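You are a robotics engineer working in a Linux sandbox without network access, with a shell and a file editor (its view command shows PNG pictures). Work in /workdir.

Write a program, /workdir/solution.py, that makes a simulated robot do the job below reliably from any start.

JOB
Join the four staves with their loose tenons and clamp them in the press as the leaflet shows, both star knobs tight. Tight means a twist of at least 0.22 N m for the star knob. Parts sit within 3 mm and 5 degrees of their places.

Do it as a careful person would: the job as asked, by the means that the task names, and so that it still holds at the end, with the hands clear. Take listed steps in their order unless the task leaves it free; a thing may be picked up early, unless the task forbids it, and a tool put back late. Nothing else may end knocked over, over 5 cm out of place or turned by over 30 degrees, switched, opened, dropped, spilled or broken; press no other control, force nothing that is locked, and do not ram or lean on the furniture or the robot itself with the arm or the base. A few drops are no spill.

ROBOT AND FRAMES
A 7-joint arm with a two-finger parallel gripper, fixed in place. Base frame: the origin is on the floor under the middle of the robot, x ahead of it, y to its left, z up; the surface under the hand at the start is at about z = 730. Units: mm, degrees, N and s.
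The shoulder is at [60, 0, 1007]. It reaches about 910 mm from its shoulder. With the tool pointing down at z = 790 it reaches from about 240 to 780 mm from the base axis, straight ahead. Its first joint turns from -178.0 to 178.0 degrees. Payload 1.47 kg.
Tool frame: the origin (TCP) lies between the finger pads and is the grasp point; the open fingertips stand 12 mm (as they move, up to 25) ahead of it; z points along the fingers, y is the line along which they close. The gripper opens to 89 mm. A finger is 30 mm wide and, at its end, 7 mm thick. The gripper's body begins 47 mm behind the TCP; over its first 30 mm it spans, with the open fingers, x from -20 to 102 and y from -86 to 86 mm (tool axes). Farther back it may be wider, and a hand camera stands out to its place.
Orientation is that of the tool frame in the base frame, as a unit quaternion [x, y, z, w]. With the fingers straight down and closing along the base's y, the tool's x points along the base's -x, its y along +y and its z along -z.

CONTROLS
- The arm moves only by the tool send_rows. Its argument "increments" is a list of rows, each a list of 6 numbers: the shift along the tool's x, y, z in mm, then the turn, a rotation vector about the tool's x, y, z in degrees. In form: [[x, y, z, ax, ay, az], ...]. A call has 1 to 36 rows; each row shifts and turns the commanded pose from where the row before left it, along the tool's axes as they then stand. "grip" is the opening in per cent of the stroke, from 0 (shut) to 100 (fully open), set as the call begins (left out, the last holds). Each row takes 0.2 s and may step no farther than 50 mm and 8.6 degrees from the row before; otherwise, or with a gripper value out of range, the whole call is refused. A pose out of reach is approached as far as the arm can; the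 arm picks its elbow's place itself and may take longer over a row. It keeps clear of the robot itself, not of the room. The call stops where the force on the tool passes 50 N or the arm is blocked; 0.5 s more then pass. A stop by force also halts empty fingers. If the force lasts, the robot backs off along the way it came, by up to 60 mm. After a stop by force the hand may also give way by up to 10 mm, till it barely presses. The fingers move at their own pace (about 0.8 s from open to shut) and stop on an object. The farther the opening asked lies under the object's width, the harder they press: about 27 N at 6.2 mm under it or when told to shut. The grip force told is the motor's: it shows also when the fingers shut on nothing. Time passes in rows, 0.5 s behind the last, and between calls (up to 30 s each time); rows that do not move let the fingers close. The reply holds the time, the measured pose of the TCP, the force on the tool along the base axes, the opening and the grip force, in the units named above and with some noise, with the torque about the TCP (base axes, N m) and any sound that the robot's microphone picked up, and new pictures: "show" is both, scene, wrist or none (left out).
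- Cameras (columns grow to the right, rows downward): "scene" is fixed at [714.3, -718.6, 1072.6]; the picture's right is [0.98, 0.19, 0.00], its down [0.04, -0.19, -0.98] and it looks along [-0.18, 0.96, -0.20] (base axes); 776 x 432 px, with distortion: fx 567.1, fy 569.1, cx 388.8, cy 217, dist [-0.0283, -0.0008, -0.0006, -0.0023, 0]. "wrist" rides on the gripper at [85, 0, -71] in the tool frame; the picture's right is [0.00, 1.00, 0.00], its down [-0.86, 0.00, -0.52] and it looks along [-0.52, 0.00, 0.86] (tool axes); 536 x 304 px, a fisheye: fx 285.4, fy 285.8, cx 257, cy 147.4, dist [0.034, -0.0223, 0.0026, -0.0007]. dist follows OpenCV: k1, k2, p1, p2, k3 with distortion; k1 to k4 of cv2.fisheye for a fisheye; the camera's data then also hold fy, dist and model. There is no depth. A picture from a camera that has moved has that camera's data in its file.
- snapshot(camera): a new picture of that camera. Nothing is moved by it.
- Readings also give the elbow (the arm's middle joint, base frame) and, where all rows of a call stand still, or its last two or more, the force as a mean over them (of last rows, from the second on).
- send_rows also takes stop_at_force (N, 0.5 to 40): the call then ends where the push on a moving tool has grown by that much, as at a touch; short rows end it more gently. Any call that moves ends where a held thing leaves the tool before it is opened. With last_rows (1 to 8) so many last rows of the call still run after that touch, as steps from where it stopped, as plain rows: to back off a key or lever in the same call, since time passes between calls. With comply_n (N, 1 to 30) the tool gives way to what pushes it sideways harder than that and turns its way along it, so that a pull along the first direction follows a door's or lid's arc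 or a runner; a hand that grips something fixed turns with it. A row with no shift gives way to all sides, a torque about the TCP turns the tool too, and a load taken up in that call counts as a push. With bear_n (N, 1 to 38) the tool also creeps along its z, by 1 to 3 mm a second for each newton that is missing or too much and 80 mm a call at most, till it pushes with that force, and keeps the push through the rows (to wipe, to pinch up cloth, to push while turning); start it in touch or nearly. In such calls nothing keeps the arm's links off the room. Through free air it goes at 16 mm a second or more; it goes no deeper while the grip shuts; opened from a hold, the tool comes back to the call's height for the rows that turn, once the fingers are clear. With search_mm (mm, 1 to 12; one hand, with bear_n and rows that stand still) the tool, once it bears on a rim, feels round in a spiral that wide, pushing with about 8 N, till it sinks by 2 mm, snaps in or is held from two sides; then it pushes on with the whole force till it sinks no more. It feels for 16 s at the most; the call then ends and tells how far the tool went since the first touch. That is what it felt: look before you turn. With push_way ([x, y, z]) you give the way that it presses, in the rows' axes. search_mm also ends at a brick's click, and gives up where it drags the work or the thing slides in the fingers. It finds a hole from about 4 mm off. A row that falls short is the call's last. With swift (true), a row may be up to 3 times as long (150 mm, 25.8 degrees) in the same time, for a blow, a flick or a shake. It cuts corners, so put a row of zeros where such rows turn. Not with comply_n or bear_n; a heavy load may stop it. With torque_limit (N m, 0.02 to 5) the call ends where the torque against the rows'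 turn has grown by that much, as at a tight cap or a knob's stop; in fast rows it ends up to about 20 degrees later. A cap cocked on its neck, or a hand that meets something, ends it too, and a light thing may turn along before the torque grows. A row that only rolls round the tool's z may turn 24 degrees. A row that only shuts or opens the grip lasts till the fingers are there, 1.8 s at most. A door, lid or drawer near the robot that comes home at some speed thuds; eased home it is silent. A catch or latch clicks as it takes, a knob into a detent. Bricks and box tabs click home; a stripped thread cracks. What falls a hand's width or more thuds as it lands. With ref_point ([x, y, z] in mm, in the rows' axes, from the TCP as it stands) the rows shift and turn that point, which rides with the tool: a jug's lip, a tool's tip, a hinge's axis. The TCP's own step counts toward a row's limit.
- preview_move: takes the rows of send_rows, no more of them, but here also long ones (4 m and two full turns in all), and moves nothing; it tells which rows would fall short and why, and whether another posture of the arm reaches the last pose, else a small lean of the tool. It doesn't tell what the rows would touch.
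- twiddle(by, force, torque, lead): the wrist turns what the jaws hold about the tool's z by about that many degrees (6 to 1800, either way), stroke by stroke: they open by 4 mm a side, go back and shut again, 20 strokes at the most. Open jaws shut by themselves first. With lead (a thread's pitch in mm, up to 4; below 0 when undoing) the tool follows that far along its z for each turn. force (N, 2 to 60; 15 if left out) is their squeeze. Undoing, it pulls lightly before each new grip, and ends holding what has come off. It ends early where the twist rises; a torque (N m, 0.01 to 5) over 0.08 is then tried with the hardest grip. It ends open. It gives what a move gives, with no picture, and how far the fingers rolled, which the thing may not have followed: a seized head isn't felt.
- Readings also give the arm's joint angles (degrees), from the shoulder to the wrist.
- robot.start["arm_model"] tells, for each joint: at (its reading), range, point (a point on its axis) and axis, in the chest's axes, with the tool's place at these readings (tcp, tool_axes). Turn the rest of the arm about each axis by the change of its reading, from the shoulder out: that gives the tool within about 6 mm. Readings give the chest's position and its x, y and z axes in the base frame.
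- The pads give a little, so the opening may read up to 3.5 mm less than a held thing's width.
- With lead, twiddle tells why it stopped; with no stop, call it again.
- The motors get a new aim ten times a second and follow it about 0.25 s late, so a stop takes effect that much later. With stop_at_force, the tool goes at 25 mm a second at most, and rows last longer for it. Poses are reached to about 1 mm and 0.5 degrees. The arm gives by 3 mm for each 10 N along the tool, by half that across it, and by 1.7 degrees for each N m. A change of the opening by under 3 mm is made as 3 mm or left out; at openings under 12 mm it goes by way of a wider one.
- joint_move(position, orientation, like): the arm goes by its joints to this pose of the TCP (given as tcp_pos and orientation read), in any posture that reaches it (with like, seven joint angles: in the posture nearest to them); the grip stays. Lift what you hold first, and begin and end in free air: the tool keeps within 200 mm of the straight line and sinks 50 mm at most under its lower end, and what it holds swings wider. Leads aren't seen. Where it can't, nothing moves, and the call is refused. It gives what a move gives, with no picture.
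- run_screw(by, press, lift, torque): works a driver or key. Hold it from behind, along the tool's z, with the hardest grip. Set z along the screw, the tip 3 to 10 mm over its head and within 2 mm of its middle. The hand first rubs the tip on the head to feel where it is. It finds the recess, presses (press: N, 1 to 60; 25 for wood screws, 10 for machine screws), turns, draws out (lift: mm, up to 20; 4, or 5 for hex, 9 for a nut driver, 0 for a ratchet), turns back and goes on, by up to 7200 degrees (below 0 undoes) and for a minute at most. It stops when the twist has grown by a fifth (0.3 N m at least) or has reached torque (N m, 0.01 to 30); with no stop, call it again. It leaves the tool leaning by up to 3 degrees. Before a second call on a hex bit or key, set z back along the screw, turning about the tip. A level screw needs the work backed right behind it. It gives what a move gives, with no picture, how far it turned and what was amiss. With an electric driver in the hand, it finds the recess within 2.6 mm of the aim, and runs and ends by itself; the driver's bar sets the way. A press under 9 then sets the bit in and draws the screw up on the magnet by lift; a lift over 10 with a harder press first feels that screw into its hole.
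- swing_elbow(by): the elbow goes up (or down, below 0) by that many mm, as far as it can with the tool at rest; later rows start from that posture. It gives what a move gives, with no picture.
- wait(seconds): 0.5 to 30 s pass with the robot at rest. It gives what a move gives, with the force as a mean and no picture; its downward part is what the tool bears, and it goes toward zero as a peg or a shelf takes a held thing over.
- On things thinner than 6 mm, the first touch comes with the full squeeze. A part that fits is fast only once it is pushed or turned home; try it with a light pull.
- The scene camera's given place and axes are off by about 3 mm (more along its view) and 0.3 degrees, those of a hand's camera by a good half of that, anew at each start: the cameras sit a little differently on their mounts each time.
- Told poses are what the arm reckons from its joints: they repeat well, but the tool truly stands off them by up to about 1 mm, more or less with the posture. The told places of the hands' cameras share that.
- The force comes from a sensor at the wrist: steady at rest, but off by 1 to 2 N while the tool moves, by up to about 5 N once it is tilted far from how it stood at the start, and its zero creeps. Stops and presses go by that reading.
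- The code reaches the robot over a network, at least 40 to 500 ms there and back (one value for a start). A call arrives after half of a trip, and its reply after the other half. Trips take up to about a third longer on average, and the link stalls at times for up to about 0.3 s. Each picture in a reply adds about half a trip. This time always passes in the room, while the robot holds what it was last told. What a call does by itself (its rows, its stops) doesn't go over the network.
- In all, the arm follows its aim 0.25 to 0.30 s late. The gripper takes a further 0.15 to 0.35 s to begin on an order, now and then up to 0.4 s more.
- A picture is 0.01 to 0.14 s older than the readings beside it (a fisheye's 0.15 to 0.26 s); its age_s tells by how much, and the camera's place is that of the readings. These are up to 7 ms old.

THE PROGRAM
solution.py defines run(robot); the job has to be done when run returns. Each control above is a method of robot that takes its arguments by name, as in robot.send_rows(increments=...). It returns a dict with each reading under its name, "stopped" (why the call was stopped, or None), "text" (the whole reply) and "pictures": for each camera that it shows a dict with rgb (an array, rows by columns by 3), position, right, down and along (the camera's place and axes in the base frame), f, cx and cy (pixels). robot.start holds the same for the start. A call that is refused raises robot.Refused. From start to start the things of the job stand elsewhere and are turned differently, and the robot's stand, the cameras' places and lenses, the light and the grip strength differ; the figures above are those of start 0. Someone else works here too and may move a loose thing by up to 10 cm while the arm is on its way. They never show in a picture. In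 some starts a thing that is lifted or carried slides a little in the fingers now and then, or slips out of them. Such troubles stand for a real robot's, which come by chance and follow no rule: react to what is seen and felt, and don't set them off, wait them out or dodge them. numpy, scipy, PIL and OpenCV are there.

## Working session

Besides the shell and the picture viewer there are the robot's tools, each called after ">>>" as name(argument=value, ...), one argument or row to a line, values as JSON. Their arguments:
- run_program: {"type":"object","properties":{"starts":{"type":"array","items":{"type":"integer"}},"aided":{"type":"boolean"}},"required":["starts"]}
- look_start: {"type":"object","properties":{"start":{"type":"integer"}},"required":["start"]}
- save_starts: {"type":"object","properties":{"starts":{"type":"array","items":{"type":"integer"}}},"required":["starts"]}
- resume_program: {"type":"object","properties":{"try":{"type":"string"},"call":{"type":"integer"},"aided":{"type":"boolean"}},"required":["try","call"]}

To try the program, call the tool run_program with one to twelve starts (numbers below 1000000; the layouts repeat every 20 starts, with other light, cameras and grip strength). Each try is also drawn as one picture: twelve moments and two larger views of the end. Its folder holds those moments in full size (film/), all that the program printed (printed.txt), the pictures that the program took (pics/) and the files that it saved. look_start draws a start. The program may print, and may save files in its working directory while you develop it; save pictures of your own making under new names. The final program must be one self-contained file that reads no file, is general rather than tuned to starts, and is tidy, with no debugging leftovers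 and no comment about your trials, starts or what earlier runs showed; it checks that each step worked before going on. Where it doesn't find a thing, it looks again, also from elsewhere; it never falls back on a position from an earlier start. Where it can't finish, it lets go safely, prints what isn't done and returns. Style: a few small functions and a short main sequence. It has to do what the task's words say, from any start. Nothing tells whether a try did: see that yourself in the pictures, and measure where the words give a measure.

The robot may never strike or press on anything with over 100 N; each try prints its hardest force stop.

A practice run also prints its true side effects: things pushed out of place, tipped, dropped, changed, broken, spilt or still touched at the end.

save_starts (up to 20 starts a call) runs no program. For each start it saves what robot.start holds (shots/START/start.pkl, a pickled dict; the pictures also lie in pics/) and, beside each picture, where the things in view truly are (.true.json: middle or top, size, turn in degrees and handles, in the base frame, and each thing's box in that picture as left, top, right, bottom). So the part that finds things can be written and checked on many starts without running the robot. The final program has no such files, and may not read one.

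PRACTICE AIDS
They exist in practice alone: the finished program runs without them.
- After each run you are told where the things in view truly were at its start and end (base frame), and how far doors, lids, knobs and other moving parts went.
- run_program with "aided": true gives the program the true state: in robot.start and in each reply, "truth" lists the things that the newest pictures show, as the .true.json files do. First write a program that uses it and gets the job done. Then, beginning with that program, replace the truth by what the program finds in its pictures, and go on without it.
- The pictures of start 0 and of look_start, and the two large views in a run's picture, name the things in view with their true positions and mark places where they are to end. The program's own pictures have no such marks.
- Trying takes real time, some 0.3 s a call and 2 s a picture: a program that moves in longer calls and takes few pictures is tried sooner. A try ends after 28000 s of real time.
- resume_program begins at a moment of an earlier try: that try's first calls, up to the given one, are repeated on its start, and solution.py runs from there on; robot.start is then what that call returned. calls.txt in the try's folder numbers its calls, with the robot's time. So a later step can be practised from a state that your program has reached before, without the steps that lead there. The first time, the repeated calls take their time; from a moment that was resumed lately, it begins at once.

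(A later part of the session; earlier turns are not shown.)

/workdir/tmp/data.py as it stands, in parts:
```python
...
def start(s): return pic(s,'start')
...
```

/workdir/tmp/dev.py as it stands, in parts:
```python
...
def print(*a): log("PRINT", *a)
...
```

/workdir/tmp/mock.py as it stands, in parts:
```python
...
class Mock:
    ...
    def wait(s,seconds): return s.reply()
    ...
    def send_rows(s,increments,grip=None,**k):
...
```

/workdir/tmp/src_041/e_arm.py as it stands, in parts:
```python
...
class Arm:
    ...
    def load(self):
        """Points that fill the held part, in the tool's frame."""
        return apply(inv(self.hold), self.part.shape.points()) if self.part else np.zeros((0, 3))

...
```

```bash
cd /workdir; cat > tmp/mont2.py <<'E'
import sys,cv2,numpy as np,json
run=sys.argv[1]; ims=[]
for n in sys.argv[2:]:
    f=f'/workdir/runs/{run}/pics/{int(n):03d}_wrist'; im=cv2.imread(f+'.png'); p=json.load(open(f+'.json'))['position']
    cv2.putText(im,f'{n} {[round(x) for x in p]}',(4,18),0,.6,(0,255,255),2); ims.append(im)
ims+=[ims[0]*0]*(-len(ims)%3)
cv2.imwrite('/workdir/tmp/a.png',np.vstack([np.hstack(ims[i:i+3]) for i in range(0,len(ims),3)]))
E
python tmp/mont2.py 041_start540 583 591 595 611 614 618 627 631 634 637 640 643; wc -l runs/041_start540/calls.txt; ls runs/041_start540/pics | tail -3
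```

```text
1270 runs/041_start540/calls.txt
994_wrist.png
997_wrist.json
997_wrist.png
```

View /workdir/tmp/a.png

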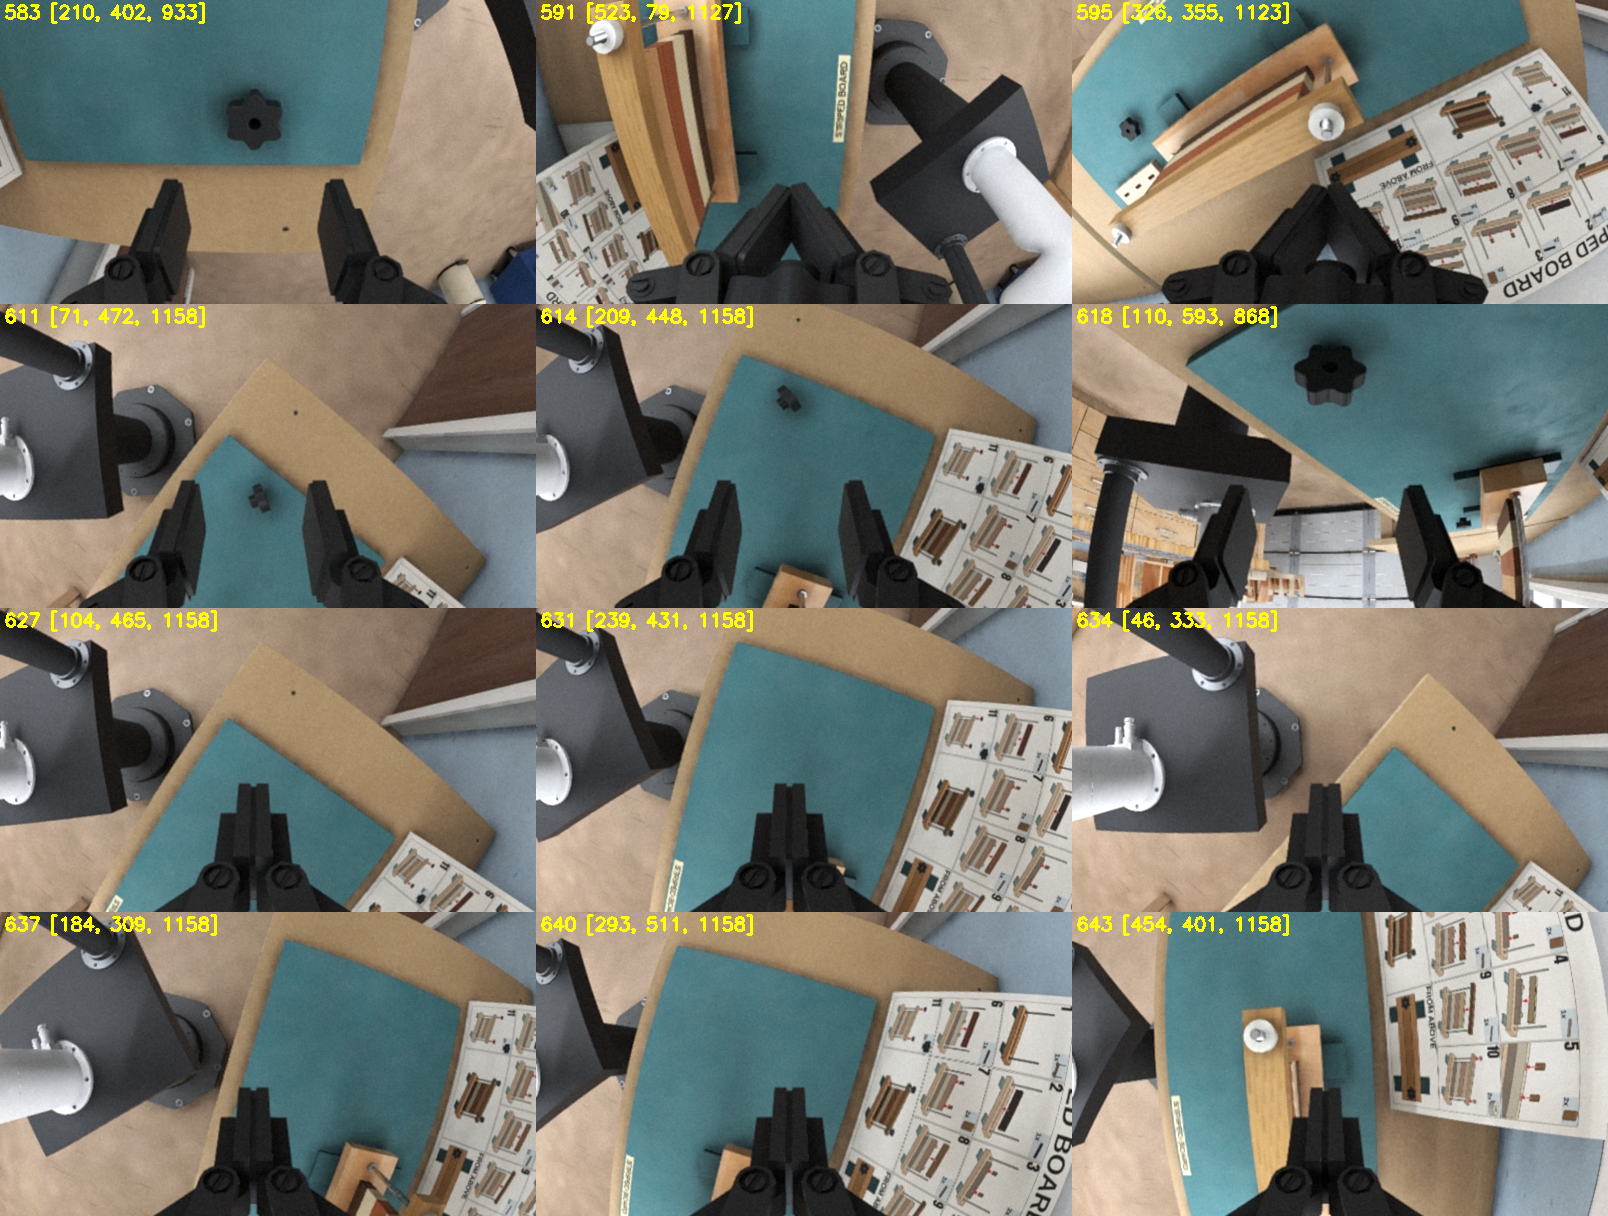

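```bash
cd /workdir; cat src/e_arm.py; cat tmp/build.py; cat > solution.py <<'E'
import numpy as np, cv2
def run(robot):
    def show(tag, r):
        print(tag, r['tcp_pos'], r['opening'], r['finger_force'], r['ft_force'], r.get('stopped'))
        for t in r.get('truth', []):
            if 'knob' in t['name']: print('   ', t['centre'], t['yaw'], t['tilt'])
    def pic(tag):
        r = robot.snapshot(camera='wrist'); cv2.imwrite(f'w_{tag}.png', r['pictures']['wrist']['rgb'][:, :, ::-1])
        for t in r.get('truth', []):
            if 'knob' in t['name']: print('   ', t['centre'], t['yaw'], t['tilt'])
    show('start', robot.start); print(robot.start['text'][:600]); pic(0)
    show('up20', robot.send_rows(increments=[[0, 0, -20/3, 0, 0, 0]] * 3 + [[0] * 6])); pic(1)
    show('up', robot.send_rows(increments=[[0, 0, -25, 0, 0, 0]] * 11)); pic(2)
    show('wait', robot.wait(seconds=1)); pic(3)
E
```

```text
# ---------------------------------------------------------------- the arm and its hand

STROKE = 89
STILL = [0.0] * 6


def fingertip(opening):
    return 25 - 13 * (opening / STROKE) ** 3


@cache
def hand_points(opening):
    """Points that fill the fingers, their links, the gripper's body, the camera and the wrist, in the tool's frame."""
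    gap, tip = opening / 2, fingertip(opening)
    half = [((-15, 15), (gap, gap + 7), (tip - 13, tip)), ((-15, 15), (gap, gap + 14), (-12, tip - 13)),
            ((-15, 15), (gap, gap + 20), (-22, -12)), ((-15, 15), (gap, gap + 32), (-32, -20)),
            ((-15, 15), (0, 52 + 0.39 * opening), (-75, -32)), ((-35, 35), (0, 50), (-150, -45)),
            ((-56, -35), (0, 18), (-120, -82)), ((72, 108), (0, 18), (-100, -62))]
    points = np.concatenate([lattice(*spans) for spans in half])
    return np.r_[points, points * [1, -1, 1], lattice((-45, 45), (-45, 45), (-260, -150), spacing=31)]


class Arm:
    """The robot and its latest readings.

    aim: the pose it was last told. part, hold: what is in its hand, and the tool's pose in that part's frame.
    mount: the wrist camera's pose in the tool's frame. walls: the things that the whole arm keeps off.
    """

    def __init__(self, robot):
        self.robot, self.model = robot, {key: np.array(value) for key, value in robot.start["arm_model"].items()}
        self.chest = rigid(np.transpose(robot.start["chest axes"]), robot.start["chest position"])
        self.part, self.hold, self.walls = None, None, []
        self.read(robot.start)
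        camera = robot.start["pictures"]["wrist"]
        axes = Rotation.from_matrix([camera[axis] for axis in ("right", "down", "along")]).as_matrix().T
        self.aim, self.mount = self.pose, inv(self.pose) @ rigid(axes, camera["position"])

    def read(self, reply):
        self.pose = rigid(Rotation.from_quat(reply["orientation"]).as_matrix(), reply["tcp_pos"])
        self.opening, self.squeezing, self.twist = reply["opening"], reply["finger_force"] > 5, reply["moment"][2]
        self.angles, self.stopped = np.array(reply["joint angles"]), reply["stopped"] or ""
        if self.stopped:
            self.aim = self.pose
        if self.part and ("left the tool" in self.stopped or self.opening < 3):
            part, self.part = self.part, None
            if norm((self.pose - part.pose)[:2, 3]) > 40:
                part.pose, part.base, part.missed = frame(*self.pose[:2, 3], TABLE_HEIGHT), None, True
            raise Trouble(f"the {part.name} slipped out of the fingers")

    def call(self, control, **arguments):
        self.read(getattr(self.robot, control)(**arguments))

    def load(self):
        """Points that fill the held part, in the tool's frame."""
        return apply(inv(self.hold), self.part.shape.points()) if self.part else np.zeros((0, 3))

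    def chain(self, angles):
        """The tool's pose at these joint angles, and a point and the direction of each joint's axis."""
        pose, points, axes = self.chest, [], []
        for point, axis, turn in zip(self.model["point"], self.model["axis"], angles - self.model["at"]):
            points.append(apply(pose, point))
            axes.append(pose[:3, :3] @ axis)
            spin = cv2.Rodrigues(axis * np.radians(turn))[0]
            pose = pose @ rigid(spin, point - spin @ point)
        return pose @ rigid(self.model["tool_axes"].T, self.model["tcp"]), np.array(points), np.array(axes)

    def solve(self, goal):
        """Joint angles for a pose, with the elbow up and well short of stretched; None if there are none."""
        azimuth = heading(goal[:3, 3] - SHOULDER)
        angles = np.array([azimuth, 10, 0, 100, 0, 60, (azimuth - heading(goal[:, 1]) + 90) % 360 - 180])
        free, (low, high) = [0, 1, 3, 4, 5, 6], self.model["range"].T
        for _ in range(25):
            pose, points, axes = self.chain(angles)
            error = np.r_[(goal - pose)[:3, 3], 200 * cv2.Rodrigues(goal[:3, :3] @ pose[:3, :3].T)[0].ravel()]
            if norm(error) < 0.5:
                angles[6] = (angles[6] + 180) % 360 - 180
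                return angles if angles[3] > 36 and np.all((low + 3 < angles) & (angles < high - 3)) else None
            slopes = np.c_[np.cross(axes, pose[:3, 3] - points), 200 * axes][free]
            step = np.degrees(np.linalg.solve(slopes @ slopes.T + 25 * np.eye(6), slopes @ error))
            angles[free] += step * min(1, 20 / np.abs(step).max())
        return None

    def send(self, rows, **options):
        self.call("send_rows", increments=np.array(rows).tolist(), **options)

    def glide(self, *poses, step=50, turn=8, **options):
        """Go through the poses in straight lines, in one call."""
        rows = []
        for pose in poses:
            change = to_row(inv(self.aim) @ pose)
            count = int(max(norm(change[:3]) / step, norm(change[3:]) / turn)) + 1
            way = [from_row(change * index / count) for index in range(count + 1)]
            rows += [to_row(inv(here) @ there) for here, there in zip(way, way[1:])]
            self.aim = pose
        self.send(rows + [STILL], **options)

    def go(self, *poses, **options):
        """Glide through free air and make sure of the last pose."""
        self.glide(*poses, **options)
        if not self.stopped and apart(self.pose, poses[-1]) > 1.5:
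            self.aim = self.pose
            self.glide(poses[-1], **options)
        expect(not self.stopped and apart(self.pose, poses[-1]) < 4, "the hand was held up on its way")

    def swing(self, goal):
        """Go by the joints; near the robot's own body the last bit is a straight line. Returns whether it can."""
        turn, outward = Rotation.from_matrix(goal[:3, :3]).as_quat().tolist(), unit((goal[:3, 3] - SHOULDER)[:2])
        for shift in range(0, 150, 30):
            self.aim = stop = frame(*shift * outward) @ goal
            with suppress(self.robot.Refused):
                if (angles := self.solve(stop)) is not None:
                    self.call("joint_move", position=stop[:3, 3].tolist(), orientation=turn, like=angles.tolist())
                    expect(apart(self.pose, stop) < 10, "the arm was held up on its way")
                    if shift:
                        self.go(goal)
                    return True
        return False

    def grip(self, opening):
        self.send([STILL], grip=min(100, 100 * opening / STROKE))

    def look(self):
        """A view past the fingers and their load."""
        self.call("wait", seconds=0.5)
        view = View(self.robot.snapshot(camera="wrist")["pictures"]["wrist"], self.pose @ self.mount)
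        finger = lattice((-17, 17), (self.opening / 2 - 1, self.opening / 2 + 22), (-45, fingertip(self.opening) + 2))
        for side in (1, -1):
            view.hide(apply(self.pose, finger * [1, side, 1]))
        if self.part:
            view.hide(apply(self.pose, self.load() * [1, 1.2, 1]))
        return view
import sys,glob
s=''.join(open(f).read() for f in sorted(glob.glob('/workdir/src/[a-z]_*.py')))
for f in sys.argv[1:]: s+=open(f'/workdir/tmp/{f}.py').read()
open('/workdir/solution.py','w').write(s); compile(s,'s','exec'); print(s.count('\n'),'lines')
```

>>> resume_program(
  try="041_start540",
  call=536,
  aided=true,
)

```text
start 540: the program ran to its end; ended at 947 s after 7 calls; force stops 0; side effects: press knob1 is still touched; picture: runs/042_start540/film.png
truly, at the start (base frame, mm): walnut stave middle [271.0, 561.0, 761.0], turned 146.0 degrees; loose tenon middle [687.0, 114.0, 760.0], turned -45.0 degrees; loose tenon middle [722.0, 78.0, 760.0], turned -45.0 degrees; maple stave middle [97.0, 400.0, 757.0], turned -45.0 degrees; loose tenon middle [757.0, 43.0, 760.0], turned -45.0 degrees; loose tenon middle [721.0, 148.0, 760.0], turned -45.0 degrees; cherry stave middle [300.0, 619.0, 758.0], turned 138.0 degrees; loose tenon middle [756.0, 112.0, 760.0], turned -45.0 degrees; loose tenon middle [791.0, 77.0, 760.0], turned -45.0 degrees; beech stave middle [226.0, 441.0, 759.0], turned -54.0 degrees; clamp bar middle [396.0, 170.0, 751.0], turned -45.0 degrees; nylon spacer middle [390.0, 103.0, 745.0], turned 164.0 degrees; nylon spacer middle [659.0, -1.0, 745.0], turned -55.0 degrees; star knob middle [593.0, 77.0, 752.0], turned -168.0 degrees; star knob middle [899.0, 182.0, 741.0], turned 128.0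 degrees
truly, at the end (base frame, mm): walnut stave middle [506.0, 280.0, 791.0], turned 135.0 degrees; maple stave middle [505.0, 280.0, 829.0], turned -45.0 degrees; cherry stave middle [505.0, 280.0, 864.0], turned 135.0 degrees; beech stave middle [505.0, 280.0, 901.0], turned 136.0 degrees; clamp bar middle [506.0, 279.0, 931.0], turned -45.0 degrees; nylon spacer middle [408.0, 376.0, 947.0], turned 101.0 degrees; nylon spacer middle [603.0, 182.0, 947.0], turned -101.0 degrees; star knob middle [593.0, 77.0, 752.0], turned -168.0 degrees; star knob middle [149.0, 460.0, 1094.0], turned 74.0 degrees
start [149.6, 460.5, 772.2] 37.2 27.4 [-0.3, -0.4, 0.5] None
    [593.0, 77.0, 752.0] -168.0 0
    [149.0, 461.0, 752.0] 75.0 0
time: 939.9
tcp_pos: [149.6, 460.5, 772.2]
orientation: [0.924, -0.382, -0.001, 0.0]
ft_force: [-0.3, -0.4, 0.5]
mean force: [-0.2, -0.28, 0.48]
moment: [0.06, -0.03, -0.01]
opening: 37.2
finger_force: 27.4
joint angles: [62.3, 19.8, 16.3, 128.6, -9.7, 32.8, 130.8]
elbow: [115.0, 137.1, 1265.8]
joints allow a turn about the tool's z of: [70.0, -340.0]
chest position: [0.0, -0.1, 1007.0]
chest axes: [[1.0, 0.0, 0.0], [0.0, 1.0, 0.0], [0.0, 0.0, 1.0]]
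    [593.0, 77.0, 752.0] -168.0 0
    [149.0, 461.0, 752.0] 75.0 0
up20 [149.3, 461.0, 792.7] 37.2 27.5 [0.1, -0.6, -0.2] None
    [593.0, 77.0, 752.0] -168.0 0
    [149.0, 461.0, 773.0] 75.0 0
    [593.0, 77.0, 752.0] -168.0 0
    [149.0, 461.0, 773.0] 75.0 0
up [149.1, 460.6, 1067.5] 31.2 20.9 [0.2, -0.5, 0.0] None
    [593.0, 77.0, 752.0] -168.0 0
    [149.0, 460.0, 1094.0] 74.0 5
    [593.0, 77.0, 752.0] -168.0 0
    [149.0, 460.0, 1094.0] 74.0 5
wait [149.1, 460.6, 1067.4] 31.2 20.5 [0.0, -0.3, 0.0] None
    [593.0, 77.0, 752.0] -168.0 0
    [149.0, 460.0, 1094.0] 74.0 5
    [593.0, 77.0, 752.0] -168.0 0
    [149.0, 460.0, 1094.0] 74.0 5
```

```bash
cd /workdir; cp tmp/final_041.py solution.py; cat src/f_plan.py; cat tmp/dev.py | head -80
```

```text
# ---------------------------------------------------------------- planning grasps

TRAVEL_HEIGHT = 1025  # above everything on the table
STRAIGHT_LIFT, HOVER, LOOKOUT = 30, 60, 90  # heights over a grasp
RELEASE = 14  # how much wider the fingers open to let go
# The ways to put a part down, as (pitch, roll), the handiest first. From a lean it drops flat.
POSTURES = {
    "spacer": [(0, 0), (35, 0), (90, 0)],
    "knob": [(0, 0), (10, 0), (48, 0), (90, 0), (180, 0)],
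    "bar": [(0, 0), (0, 51), (0, 90)],
    "tenon": [(0, 0), (0, 90)],
    "stave": [(0, 0), (90, 0), (0, 90), (0, 180)],
}


class Grasp(NamedTuple):
    """hold is the tool's pose in the frame of the face it comes from; the jaws close along that frame's y."""
    cost: float
    face: np.ndarray
    hold: np.ndarray
    width: float
    opening: float
    thin: bool


def approaches(shape):
    """The faces to come from, as (quarter, twist), and the ways to stand on one, as (lean, shift, roll, depth)."""
    if shape.round:
        leans = (0, 10, -10, 20, -20, 30, -30, 45, 55, 65, -65, 80, -80)
        ways = [*product(leans, (0,), (0,), (1, 0.7)), *product(leans[:3], (7, -7), (0,), (1, 0.7)),
                *product(leans[-2:], (0,), (12, -12), (1,))]
        return product((0, 2), range(0, 360, 30)), ways
    leans = (0, 8, -8, 16, -16, 24, 32, 45)
    if shape.long:
        return product(range(4), (0, 180)), list(product(leans, (0, 20, 40, 65, 90), (0, 8, -8), (1,)))
    faces = [*product((0, 2), (0, 180)), *product((1, 3), (0, 90, 180, 270))]
    return faces, list(product(leans + (55, 62), (0, 5, 9), (0,), (1,)))


@cache
def grasps(shape):
    """The ways to take a part between the fingers, the plainest first."""
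    (faces, ways), found = approaches(shape), []
    for quarter, twist in faces:
        face = shape.face(quarter) @ frame(yaw=twist)
        length, width, thickness = np.ptp(apply(inv(face), shape.points()), axis=0).round()
        thin, across_lobes = thickness < 8, shape.round and width > shape.width + 2
        for lean, shift, roll, depth in ways:
            side, beyond = -1 if lean < 0 else 1, max(15 - abs(lean) / 3, 4 - abs(lean) / 9)
            bite = shape.bite * depth + (shape.height - shape.wall) * (quarter == 2)
            corner = frame(side * beyond + shift, 0, -min(bite, thickness - 1), roll=roll)
            hold = corner @ frame(pitch=180 + lean) @ frame(15 * side, 0, -fingertip(width))
            cost = abs(lean) / 4 + 25 * abs(shift) / shape.length + abs(roll) + 20 * (1 - depth)
            cost += 30 * across_lobes + 40 * (shift > 50 or thin and shift > length / 3)
            found += [Grasp(cost + tight, face, hold, width, width + play, thin) for tight, play in ((0, 22), (4, 11))]
    return sorted(found, key=lambda grasp: grasp.cost)


def settled(face, hold):
    """The tool's pose in the part's frame, once the jaws have centred the part and turned its sides flat."""
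    return face @ frame(hold[0, 3], 0, hold[2, 3], pitch=np.degrees(np.arctan2(hold[0, 2], hold[2, 2])))


def alike(part, pose):
    """A pose of a part, and the others that will do as well."""
    sides = [pose, pose @ part.shape.face(2)] if part.name in EITHER_WAY_UP else [pose]
    return [side @ frame(yaw=yaw) for side in sides for yaw in range(0, 360, 30 if part.shape.round else 180)]


def resting_poses(part, things):
    """For each posture of a part, its poses on the freest spots of the mat in easy reach.

    Chance has a say in their order, so that a part which still lies awkwardly is turned another way next time.
    """
    mat, shape = things[0], part.shape
    places = apply(mat.pose, lattice((-380, 380), (-110, 110), (0, 0), spacing=20)[::2])
    strain = np.abs(norm((places - SHOULDER)[:, :2], axis=1) - 470) / 8
    for pitch, roll in POSTURES.get(part.name, POSTURES["stave"]):
        poses = []
        for yaw in range(0, 1 if shape.round and not pitch else 360, 30):
            pose = set_down(shape, frame(yaw=heading(mat.pose[:, 0]) + yaw, pitch=pitch, roll=roll), 0)
            points = places[:, None] + apply(pose, shape.points()[::7])
            free = room(points.reshape(-1, 3), things[1:], 1).reshape(len(places), -1).min(1)
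            ease = np.where(free > 12, np.minimum(free, 100) - strain, -np.inf)
            poses.append((ease.max() + np.random.uniform(0, 30), frame(*places[ease.argmax()]) @ pose))
        poses.sort(key=score_of, reverse=True)
        yield [same for ease, pose in poses if ease > -np.inf for same in alike(part, pose)]


def drawn_in(arm, pose):
    """The pose, moved toward the robot as far as it takes to reach it and to keep well off the walls."""
    inward = unit((SHOULDER - pose[:3, 3])[:2])
    poses = (frame(*inward * shift) @ pose for shift in range(0, 300, 20))
    clear = (near for near in poses if room(apply(near, hand_points(STROKE)), arm.walls, 0.4).min() > 30)
    return next((near for near in clear if arm.solve(near) is not None), pose)


def way_up(arm, tool, load):
    """Poses that lead from the tool's up to where hand and load clear everything on the table."""
    rise = TRAVEL_HEIGHT - apply(tool, np.r_[hand_points(0), load])[:, 2].min()
    heights = [STRAIGHT_LIFT, *np.linspace(HOVER, max(rise, HOVER), 5)]
    return [raised(tool, STRAIGHT_LIFT)] + [drawn_in(arm, raised(tool, height)) for height in heights]


def travel(arm, goal, splits=3):
    """Swing to a pose high over the table; in stages, if the load would swing too wide otherwise."""
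    if not arm.swing(goal):
        angles = arm.solve(goal)
        expect(arm.part and splits and angles is not None, "a place is out of reach")
        halfway = arm.chain((arm.angles + angles) / 2)[0]
        for pose in (way_up(arm, halfway, arm.load())[-1], goal):
            travel(arm, pose, splits - 1)


def crowding(arm, tool, points, things):
    """How close things come to the arm and to points that ride on the tool; infinite if there is no room."""
    points = apply(tool, points)
    if points[:, 2].min() < TABLE_HEIGHT - 3 or (angles := arm.solve(tool)) is None:
        return np.inf
    joints = arm.chain(angles)[1]
    limbs = np.r_[np.linspace(joints[3], joints[5], 8), np.linspace(joints[6], apply(tool, np.array([0, 0, -247])), 4)]
    from_robot = norm((points - SHOULDER)[:, :2], axis=1).min() - 80
    from_walls = room(points, arm.walls, 1).min() - 8
    gap = min(room(points, things).min(), room(limbs, things + arm.walls, 1).min() - 58, from_robot, from_walls)
    return np.inf if gap < 2 else max(0, 30 / gap - 3) + max(0, 52 - angles[3]) / 4


def awkwardness(arm, tool, opening, part, hold, things):
    """The cost of taking or leaving a part with the tool at a pose, the way up from there included."""
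    hand = hand_points(opening)
    cost = crowding(arm, tool, hand, things)
    if cost < np.inf:
        load = apply(inv(hold), part.shape.points())
        loaded = hand if part.shape.round or part.name == "bar" else np.r_[hand, load]
        way = enumerate(way_up(arm, tool, load))
        cost += max(crowding(arm, pose, loaded if index > 2 else hand, things) for index, pose in way)
    return cost


def slants(poses, hold):
    """For each pose of a part, the cost of the tool's slant: it should point down, with its jaws closing level."""
    _, across, down, _ = (np.reshape(poses, (-1, 4, 4))[:, 2] @ hold).T
    lean = np.degrees(np.arccos(np.clip(-down, -1, 1)))
    cost = 40 * np.abs(across) + np.maximum(lean - 45, 0)
    return np.where((lean < 72) & (np.abs(across) < 0.7), cost.round(), np.inf)


def easiest_goal(arm, part, hold, width, goals, things):
    """(cost, pose) of the goal at which a held part is left most easily."""
    best = np.inf, None
    for slant, goal in sorted(zip(slants(goals, hold), goals), key=score_of)[:30]:
        if slant + 0.5 < score_of(best):
            cost = slant + awkwardness(arm, goal @ hold, width + RELEASE, part, hold, things)
            best = min(best, (cost, goal), key=score_of)
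    return best


def easiest_grasp(arm, part, goals, things, limit=120):
    """The grasp with which a part is best taken and brought to one of the goals; None if all cost over the limit."""
    best = None
    for grasp in takewhile(lambda grasp: grasp.cost < limit, grasps(part.shape)):
        hold, held = grasp.face @ grasp.hold, settled(grasp.face, grasp.hold)
        cost, least_more = grasp.cost + slants(part.pose, hold)[0], slants(goals, held).min(initial=np.inf)
        if cost + least_more < limit:
            cost += awkwardness(arm, part.pose @ hold, grasp.opening, part, hold, things)
        if cost + least_more < limit:
            cost += score_of(easiest_goal(arm, part, held, grasp.width, goals, things))
            if cost < limit:
                limit, best = cost, grasp
    return best


# ================================================================ DEV ONLY
import pickle, time, traceback, builtins
np.set_printoptions(precision=1, suppress=True, linewidth=200)
_LOG = open("log.txt", "w")
_NAME = {'walnut stave':'walnut','maple stave':'maple','cherry stave':'cherry','beech stave':'beech','clamp bar':'bar','nylon spacer':'spacer','star knob':'knob','panel press':'press','tenon block':'block','loose tenon':'tenon'}
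class _S: arm = None; things = None; n = 0; truth = None; call = 0; t = 0; depth = 0
def log(*a): builtins.print(*a, file=_LOG, flush=True)
def print(*a): log("PRINT", *a)
def _p(pose): return f"{pose[:3,3]} y{heading(pose[:,0]):.1f} t{tilt(pose):.1f}"
def _true(name, pose):
    c = apply(pose, np.array([0, 0, -SHAPES[name].height / 2]))
    ts = [t for t in _S.truth or [] if _NAME.get(t['name']) == name]
    if not ts: return "T-"
    t = min(ts, key=lambda t: norm(c - t['centre']))
    return f"T{t['centre']} y{t['yaw']} t{t['tilt']} d(local){pose[:3,:3].T @ (t['centre'] - c)}"
class _Proxy:
    def __init__(s, robot): s._r = robot; s.start = robot.start; s.Refused = robot.Refused; pickle.dump(robot.start, open("start.pkl", "wb"))
    def __getattr__(s, name):
        def call(**k):
            _S.call += 1
            try: o = getattr(s._r, name)(**k)
            except Exception as e: log(_S.call, name, "EXC", e); raise
            if o.get("truth") is not None: _S.truth = o["truth"]
            if name == "snapshot":
                a = _S.arm; pic = dict(o["pictures"][k["camera"]]); pic.update(tool=a.pose, opening=a.opening, truth=o.get("truth"), mount=a.mount, hold=a.hold if a.part else None, held=a.part and a.part.name, tcp=a.pose[:3,3], R=a.pose[:3,:3])
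                pickle.dump(pic, open(f"s{_S.call:04d}.pkl", "wb")); log(f"  {_S.call} snap", *([a.part.name, _true(a.part.name, a.pose @ inv(a.hold))] if a.part else []))
            else:
                ex = [l for l in o['text'].split('\n') if l and l.split(':')[0] not in ('time','tcp_pos','orientation','ft_force','moment','opening','finger_force','joint angles','elbow','chest position','chest axes',"joints allow a turn about the tool's z of", "stopped")]
                opts = {x: y for x, y in k.items() if x not in ('increments', 'position', 'orientation', 'like', 'seconds', 'push_way')}
                err = np.array(o['tcp_pos']) - _S.arm.aim[:3, 3] if _S.arm else ''
                if name != "wait" or ex: log(f"  {_S.call} {name[:4]}{len(k.get('increments', '')) or ''} {opts or ''} t{o['time']:.0f} {o['tcp_pos']} e{err} F{o['ft_force']} M{o['moment']} op{o['opening']}{'/%.0f' % o['finger_force'] if k.get('grip') == 0 else ''} J3 {o['joint angles'][2]} J7 {o['joint angles'][6]}", o['stopped'] or '', *ex)
            return o
        return call
def _wrap(name, say):
    f = globals()[name]
    def g(*a, **k):
        t0 = time.process_time()
        r = f(*a, **k); s = say(r, *a, **k)
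        if s: log(f"{name}: {s} ({time.process_time()-t0:.1f}s)")
        return r
    globals()[name] = g
def _enter(name, say):
    f = globals()[name]
    def g(*a, **k):
        log(f"> {name} {say(*a, **k)} @call {_S.call}"); return f(*a, **k)
    globals()[name] = g
_shape_name = lambda shape: next(n for n, s in SHAPES.items() if s.colour is shape.colour)
_find0 = find
def find(*a, **k):
    _S.depth += 1
    try: return _find0(*a, **k)
    finally: _S.depth -= 1
_wrap("find", lambda r, views, name, *a: f"{name} " + ("None" if r[1] is None else f"met {r[0]:.2f} " + _p(r[1]) + " " + _true(name, r[1])))
_wrap("refit", lambda r, views, shape, guess: not _S.depth and f"{_shape_name(shape)} met {r[0]:.2f} {_p(r[1])} moved {to_row(inv(guess) @ r[1])[[0,1,2,5]]} {_true(_shape_name(shape), r[1])}")
_wrap("easiest_grasp", lambda r, arm, part, *a: "None" if r is None else f"cost {r.cost:.1f} face {r.face[:3,2].round()} lean {180-tilt(r.hold):.0f} at {r.hold[:3,3]} open {r.opening:.0f}")
_wrap("calibrate", lambda r, arm, press: f"{to_row(r).round(2).tolist()} {_p(press.pose)} {_true('press', press.pose)}")
_wrap("darkness_of_holes", lambda r, *a: abs(r) < 0.1 and f"{r:.2f}")
_enter("locate", lambda arm, things, thing: thing.name)
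_enter("seat", lambda arm, goal, depth: f"{arm.part.name} tool goal {(goal @ arm.hold)[:3,3]}")
_wrap("touch", lambda r, arm, tool, *a, **k: f"{r:.1f} off {to_row(inv(tool) @ arm.pose)[[0,1,5]]}")
_enter("set_aside", lambda *a: "")
_persevere0 = persevere
def persevere(arm, things, task, *a):
    log(f"==== {task.__name__} {a} @call {_S.call}")
    pickle.dump((arm.mount, [(t.name, t.pose, things.index(t.base) if t.base else None) for t in things]), open(f"state{_S.call:04d}.pkl", "wb"))
    return _persevere0(arm, things, task, *a)
_init0 = Arm.__init__
def _init(s, robot): _init0(s, robot); _S.arm = s
Arm.__init__ = _init
_run0 = run
def run(robot):
    try: _run0(_Proxy(robot)); log("END")
    except Exception as e: log(traceback.format_exc()); builtins.print("CRASH", _S.call, repr(e))
```

```bash
cd /workdir; cmp solution.py runs/041_start543/solution.py && echo "identical to the tested file"; grep -n "open(\|pickle\|truth\|imwrite\|DEV\|TODO" solution.py; grep -n "#" solution.py | grep -v -- "-----" | cut -c1-150; for s in 532 533 534 535 536 537 538 539 541 542 543; do echo "$s: $(tr '\n' '|' < runs/041_start$s/printed.txt)"; done
python - <<'E'
import cv2,glob,numpy as np
ims=[]
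for s in [532,533,534,535,536,537,538,539,541,542,543]:
    f=sorted(glob.glob(f'/workdir/runs/041_start{s}/film/*.png'))[-1]; im=cv2.imread(f)
    im=cv2.resize(im,(640,356)); cv2.putText(im,str(s),(6,24),0,.8,(0,255,255),2); ims.append(im)
ims.append(ims[0]*0)
cv2.imwrite('/workdir/tmp/a.png',np.vstack([np.hstack(ims[i:i+3]) for i in range(0,12,3)]))
E
```

```text
identical to the tested file
336:SEEN, SURE = 0.33, 0.55  # shares of a thing's edges that have to show
338:# Pairs of points just inside and just outside the outline of a tenon that lies flat.
740:TRAVEL_HEIGHT = 1025  # above everything on the table
741:STRAIGHT_LIFT, HOVER, LOOKOUT = 30, 60, 90  # heights over a grasp
742:RELEASE = 14  # how much wider the fingers open to let go
743:# The ways to put a part down, as (pitch, roll), the handiest first. From a lean it drops flat.
913:LIFTS = (0, 22, 44)  # how far above the mat a stray part may lie
1092:SHORT = 1.5  # how far the hand may stop above a goal
1177:# The offsets (x, y, yaw) at which a part that does not sink is tried, the smallest first.
1291:DRAG = 25  # how far a hemmed-in part is drawn
1292:NEAR = 45  # a part this close to its place may already sit in it
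1293:FAR_OUT = 770  # beyond this radius, the clamped press would be in the arm's way
1392:SEATING_TWIST, TIGHT_TWIST = 0.35, 0.45  # N m
532: setback: the spacer slipped out of the fingers|
533: 
534: 
535: 
536: 
537: 
538: setback: the spacer slipped out of the fingers|
539: 
541: 
542: 
543: setback: the walnut slipped out of the fingers|setback: the spacer slipped out of the fingers|
```

View /workdir/tmp/a.png

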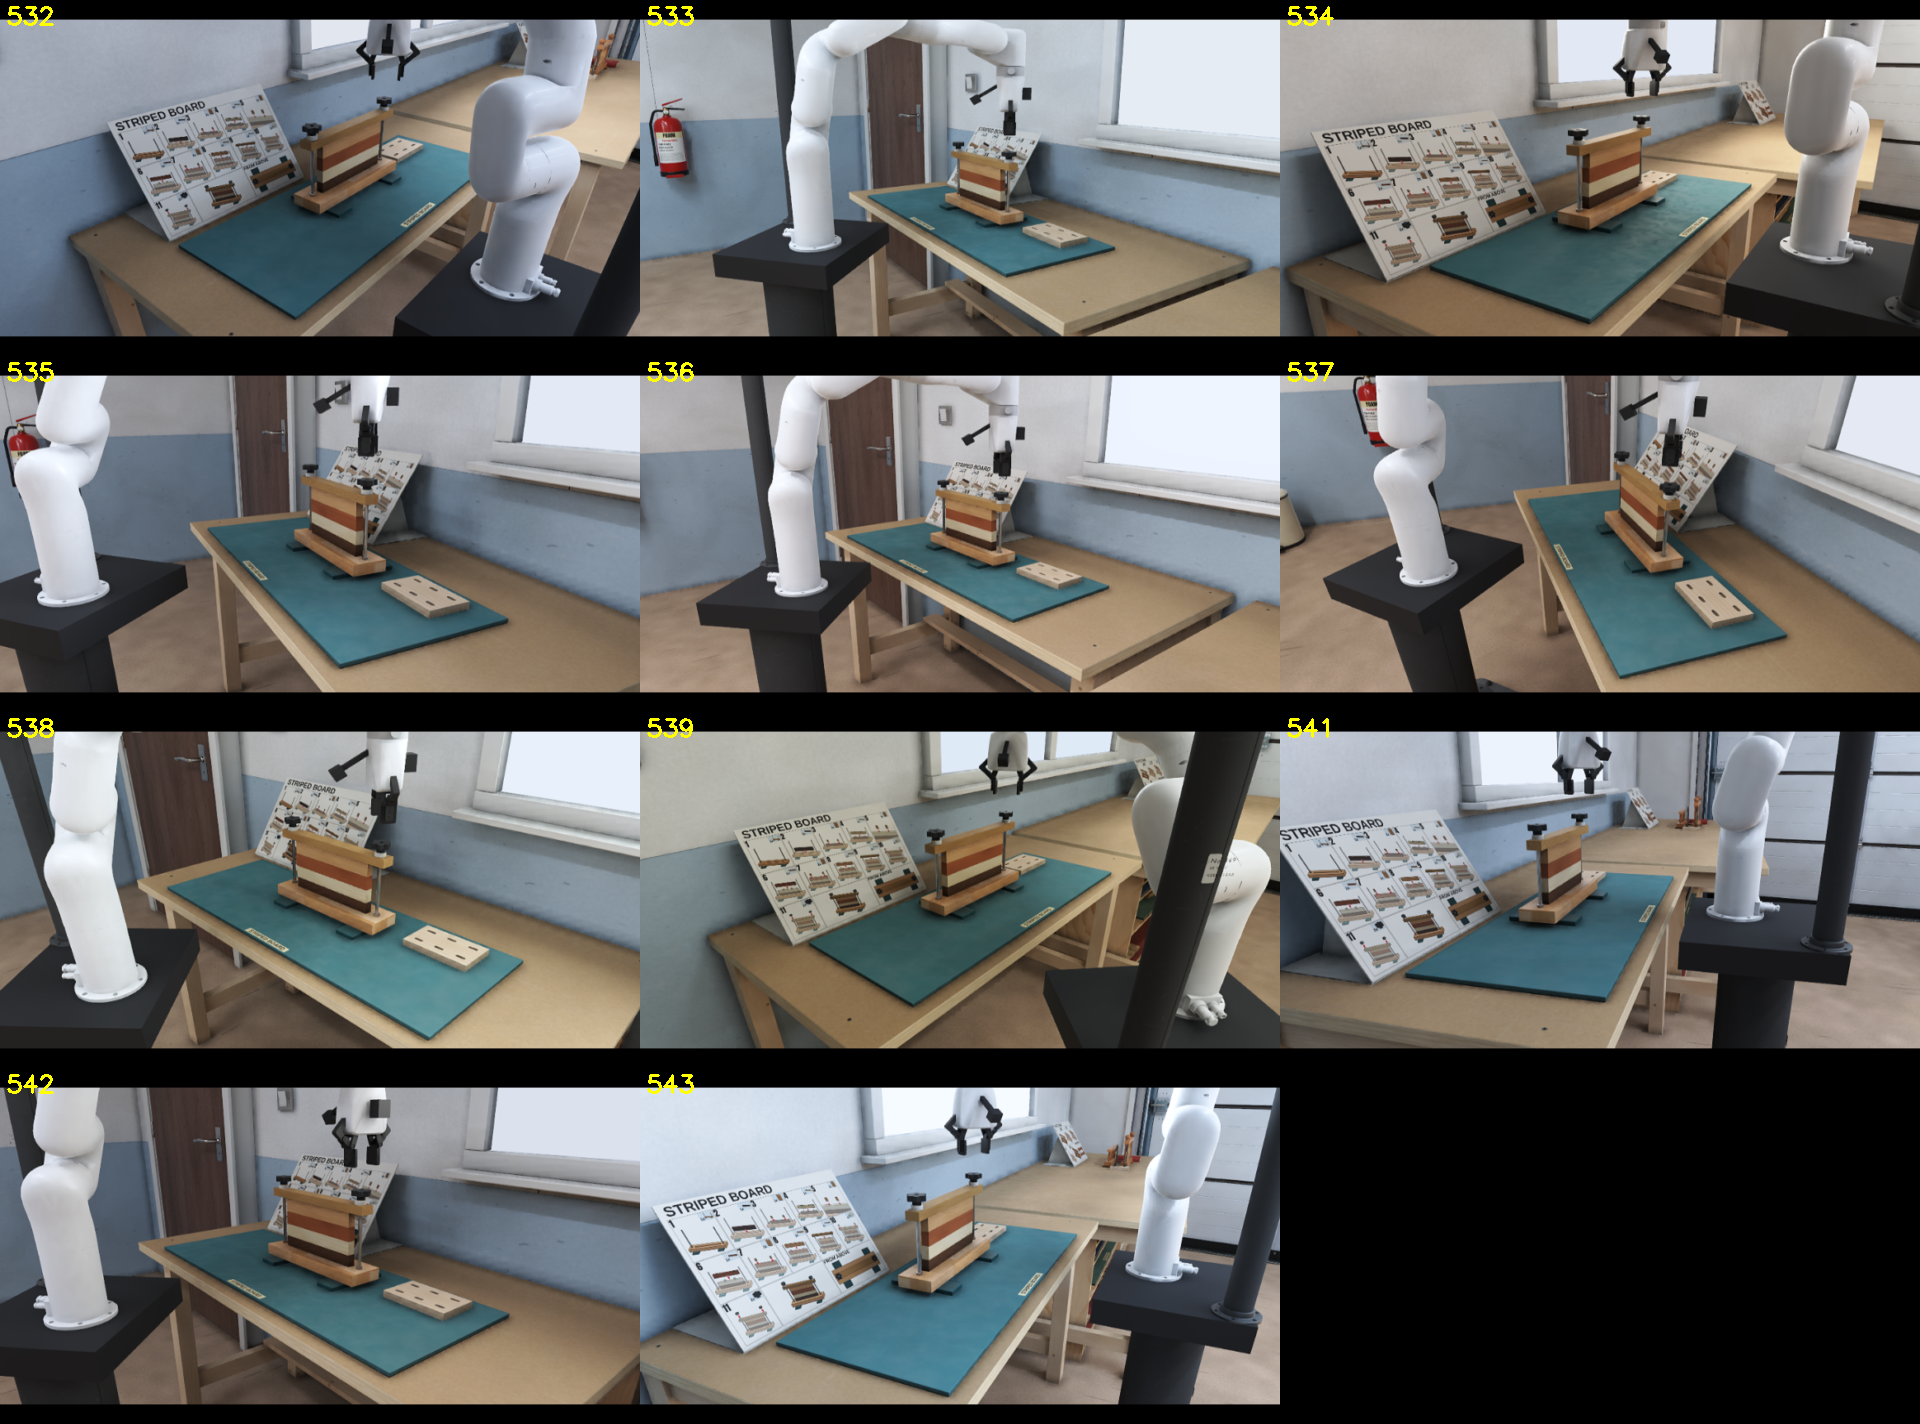

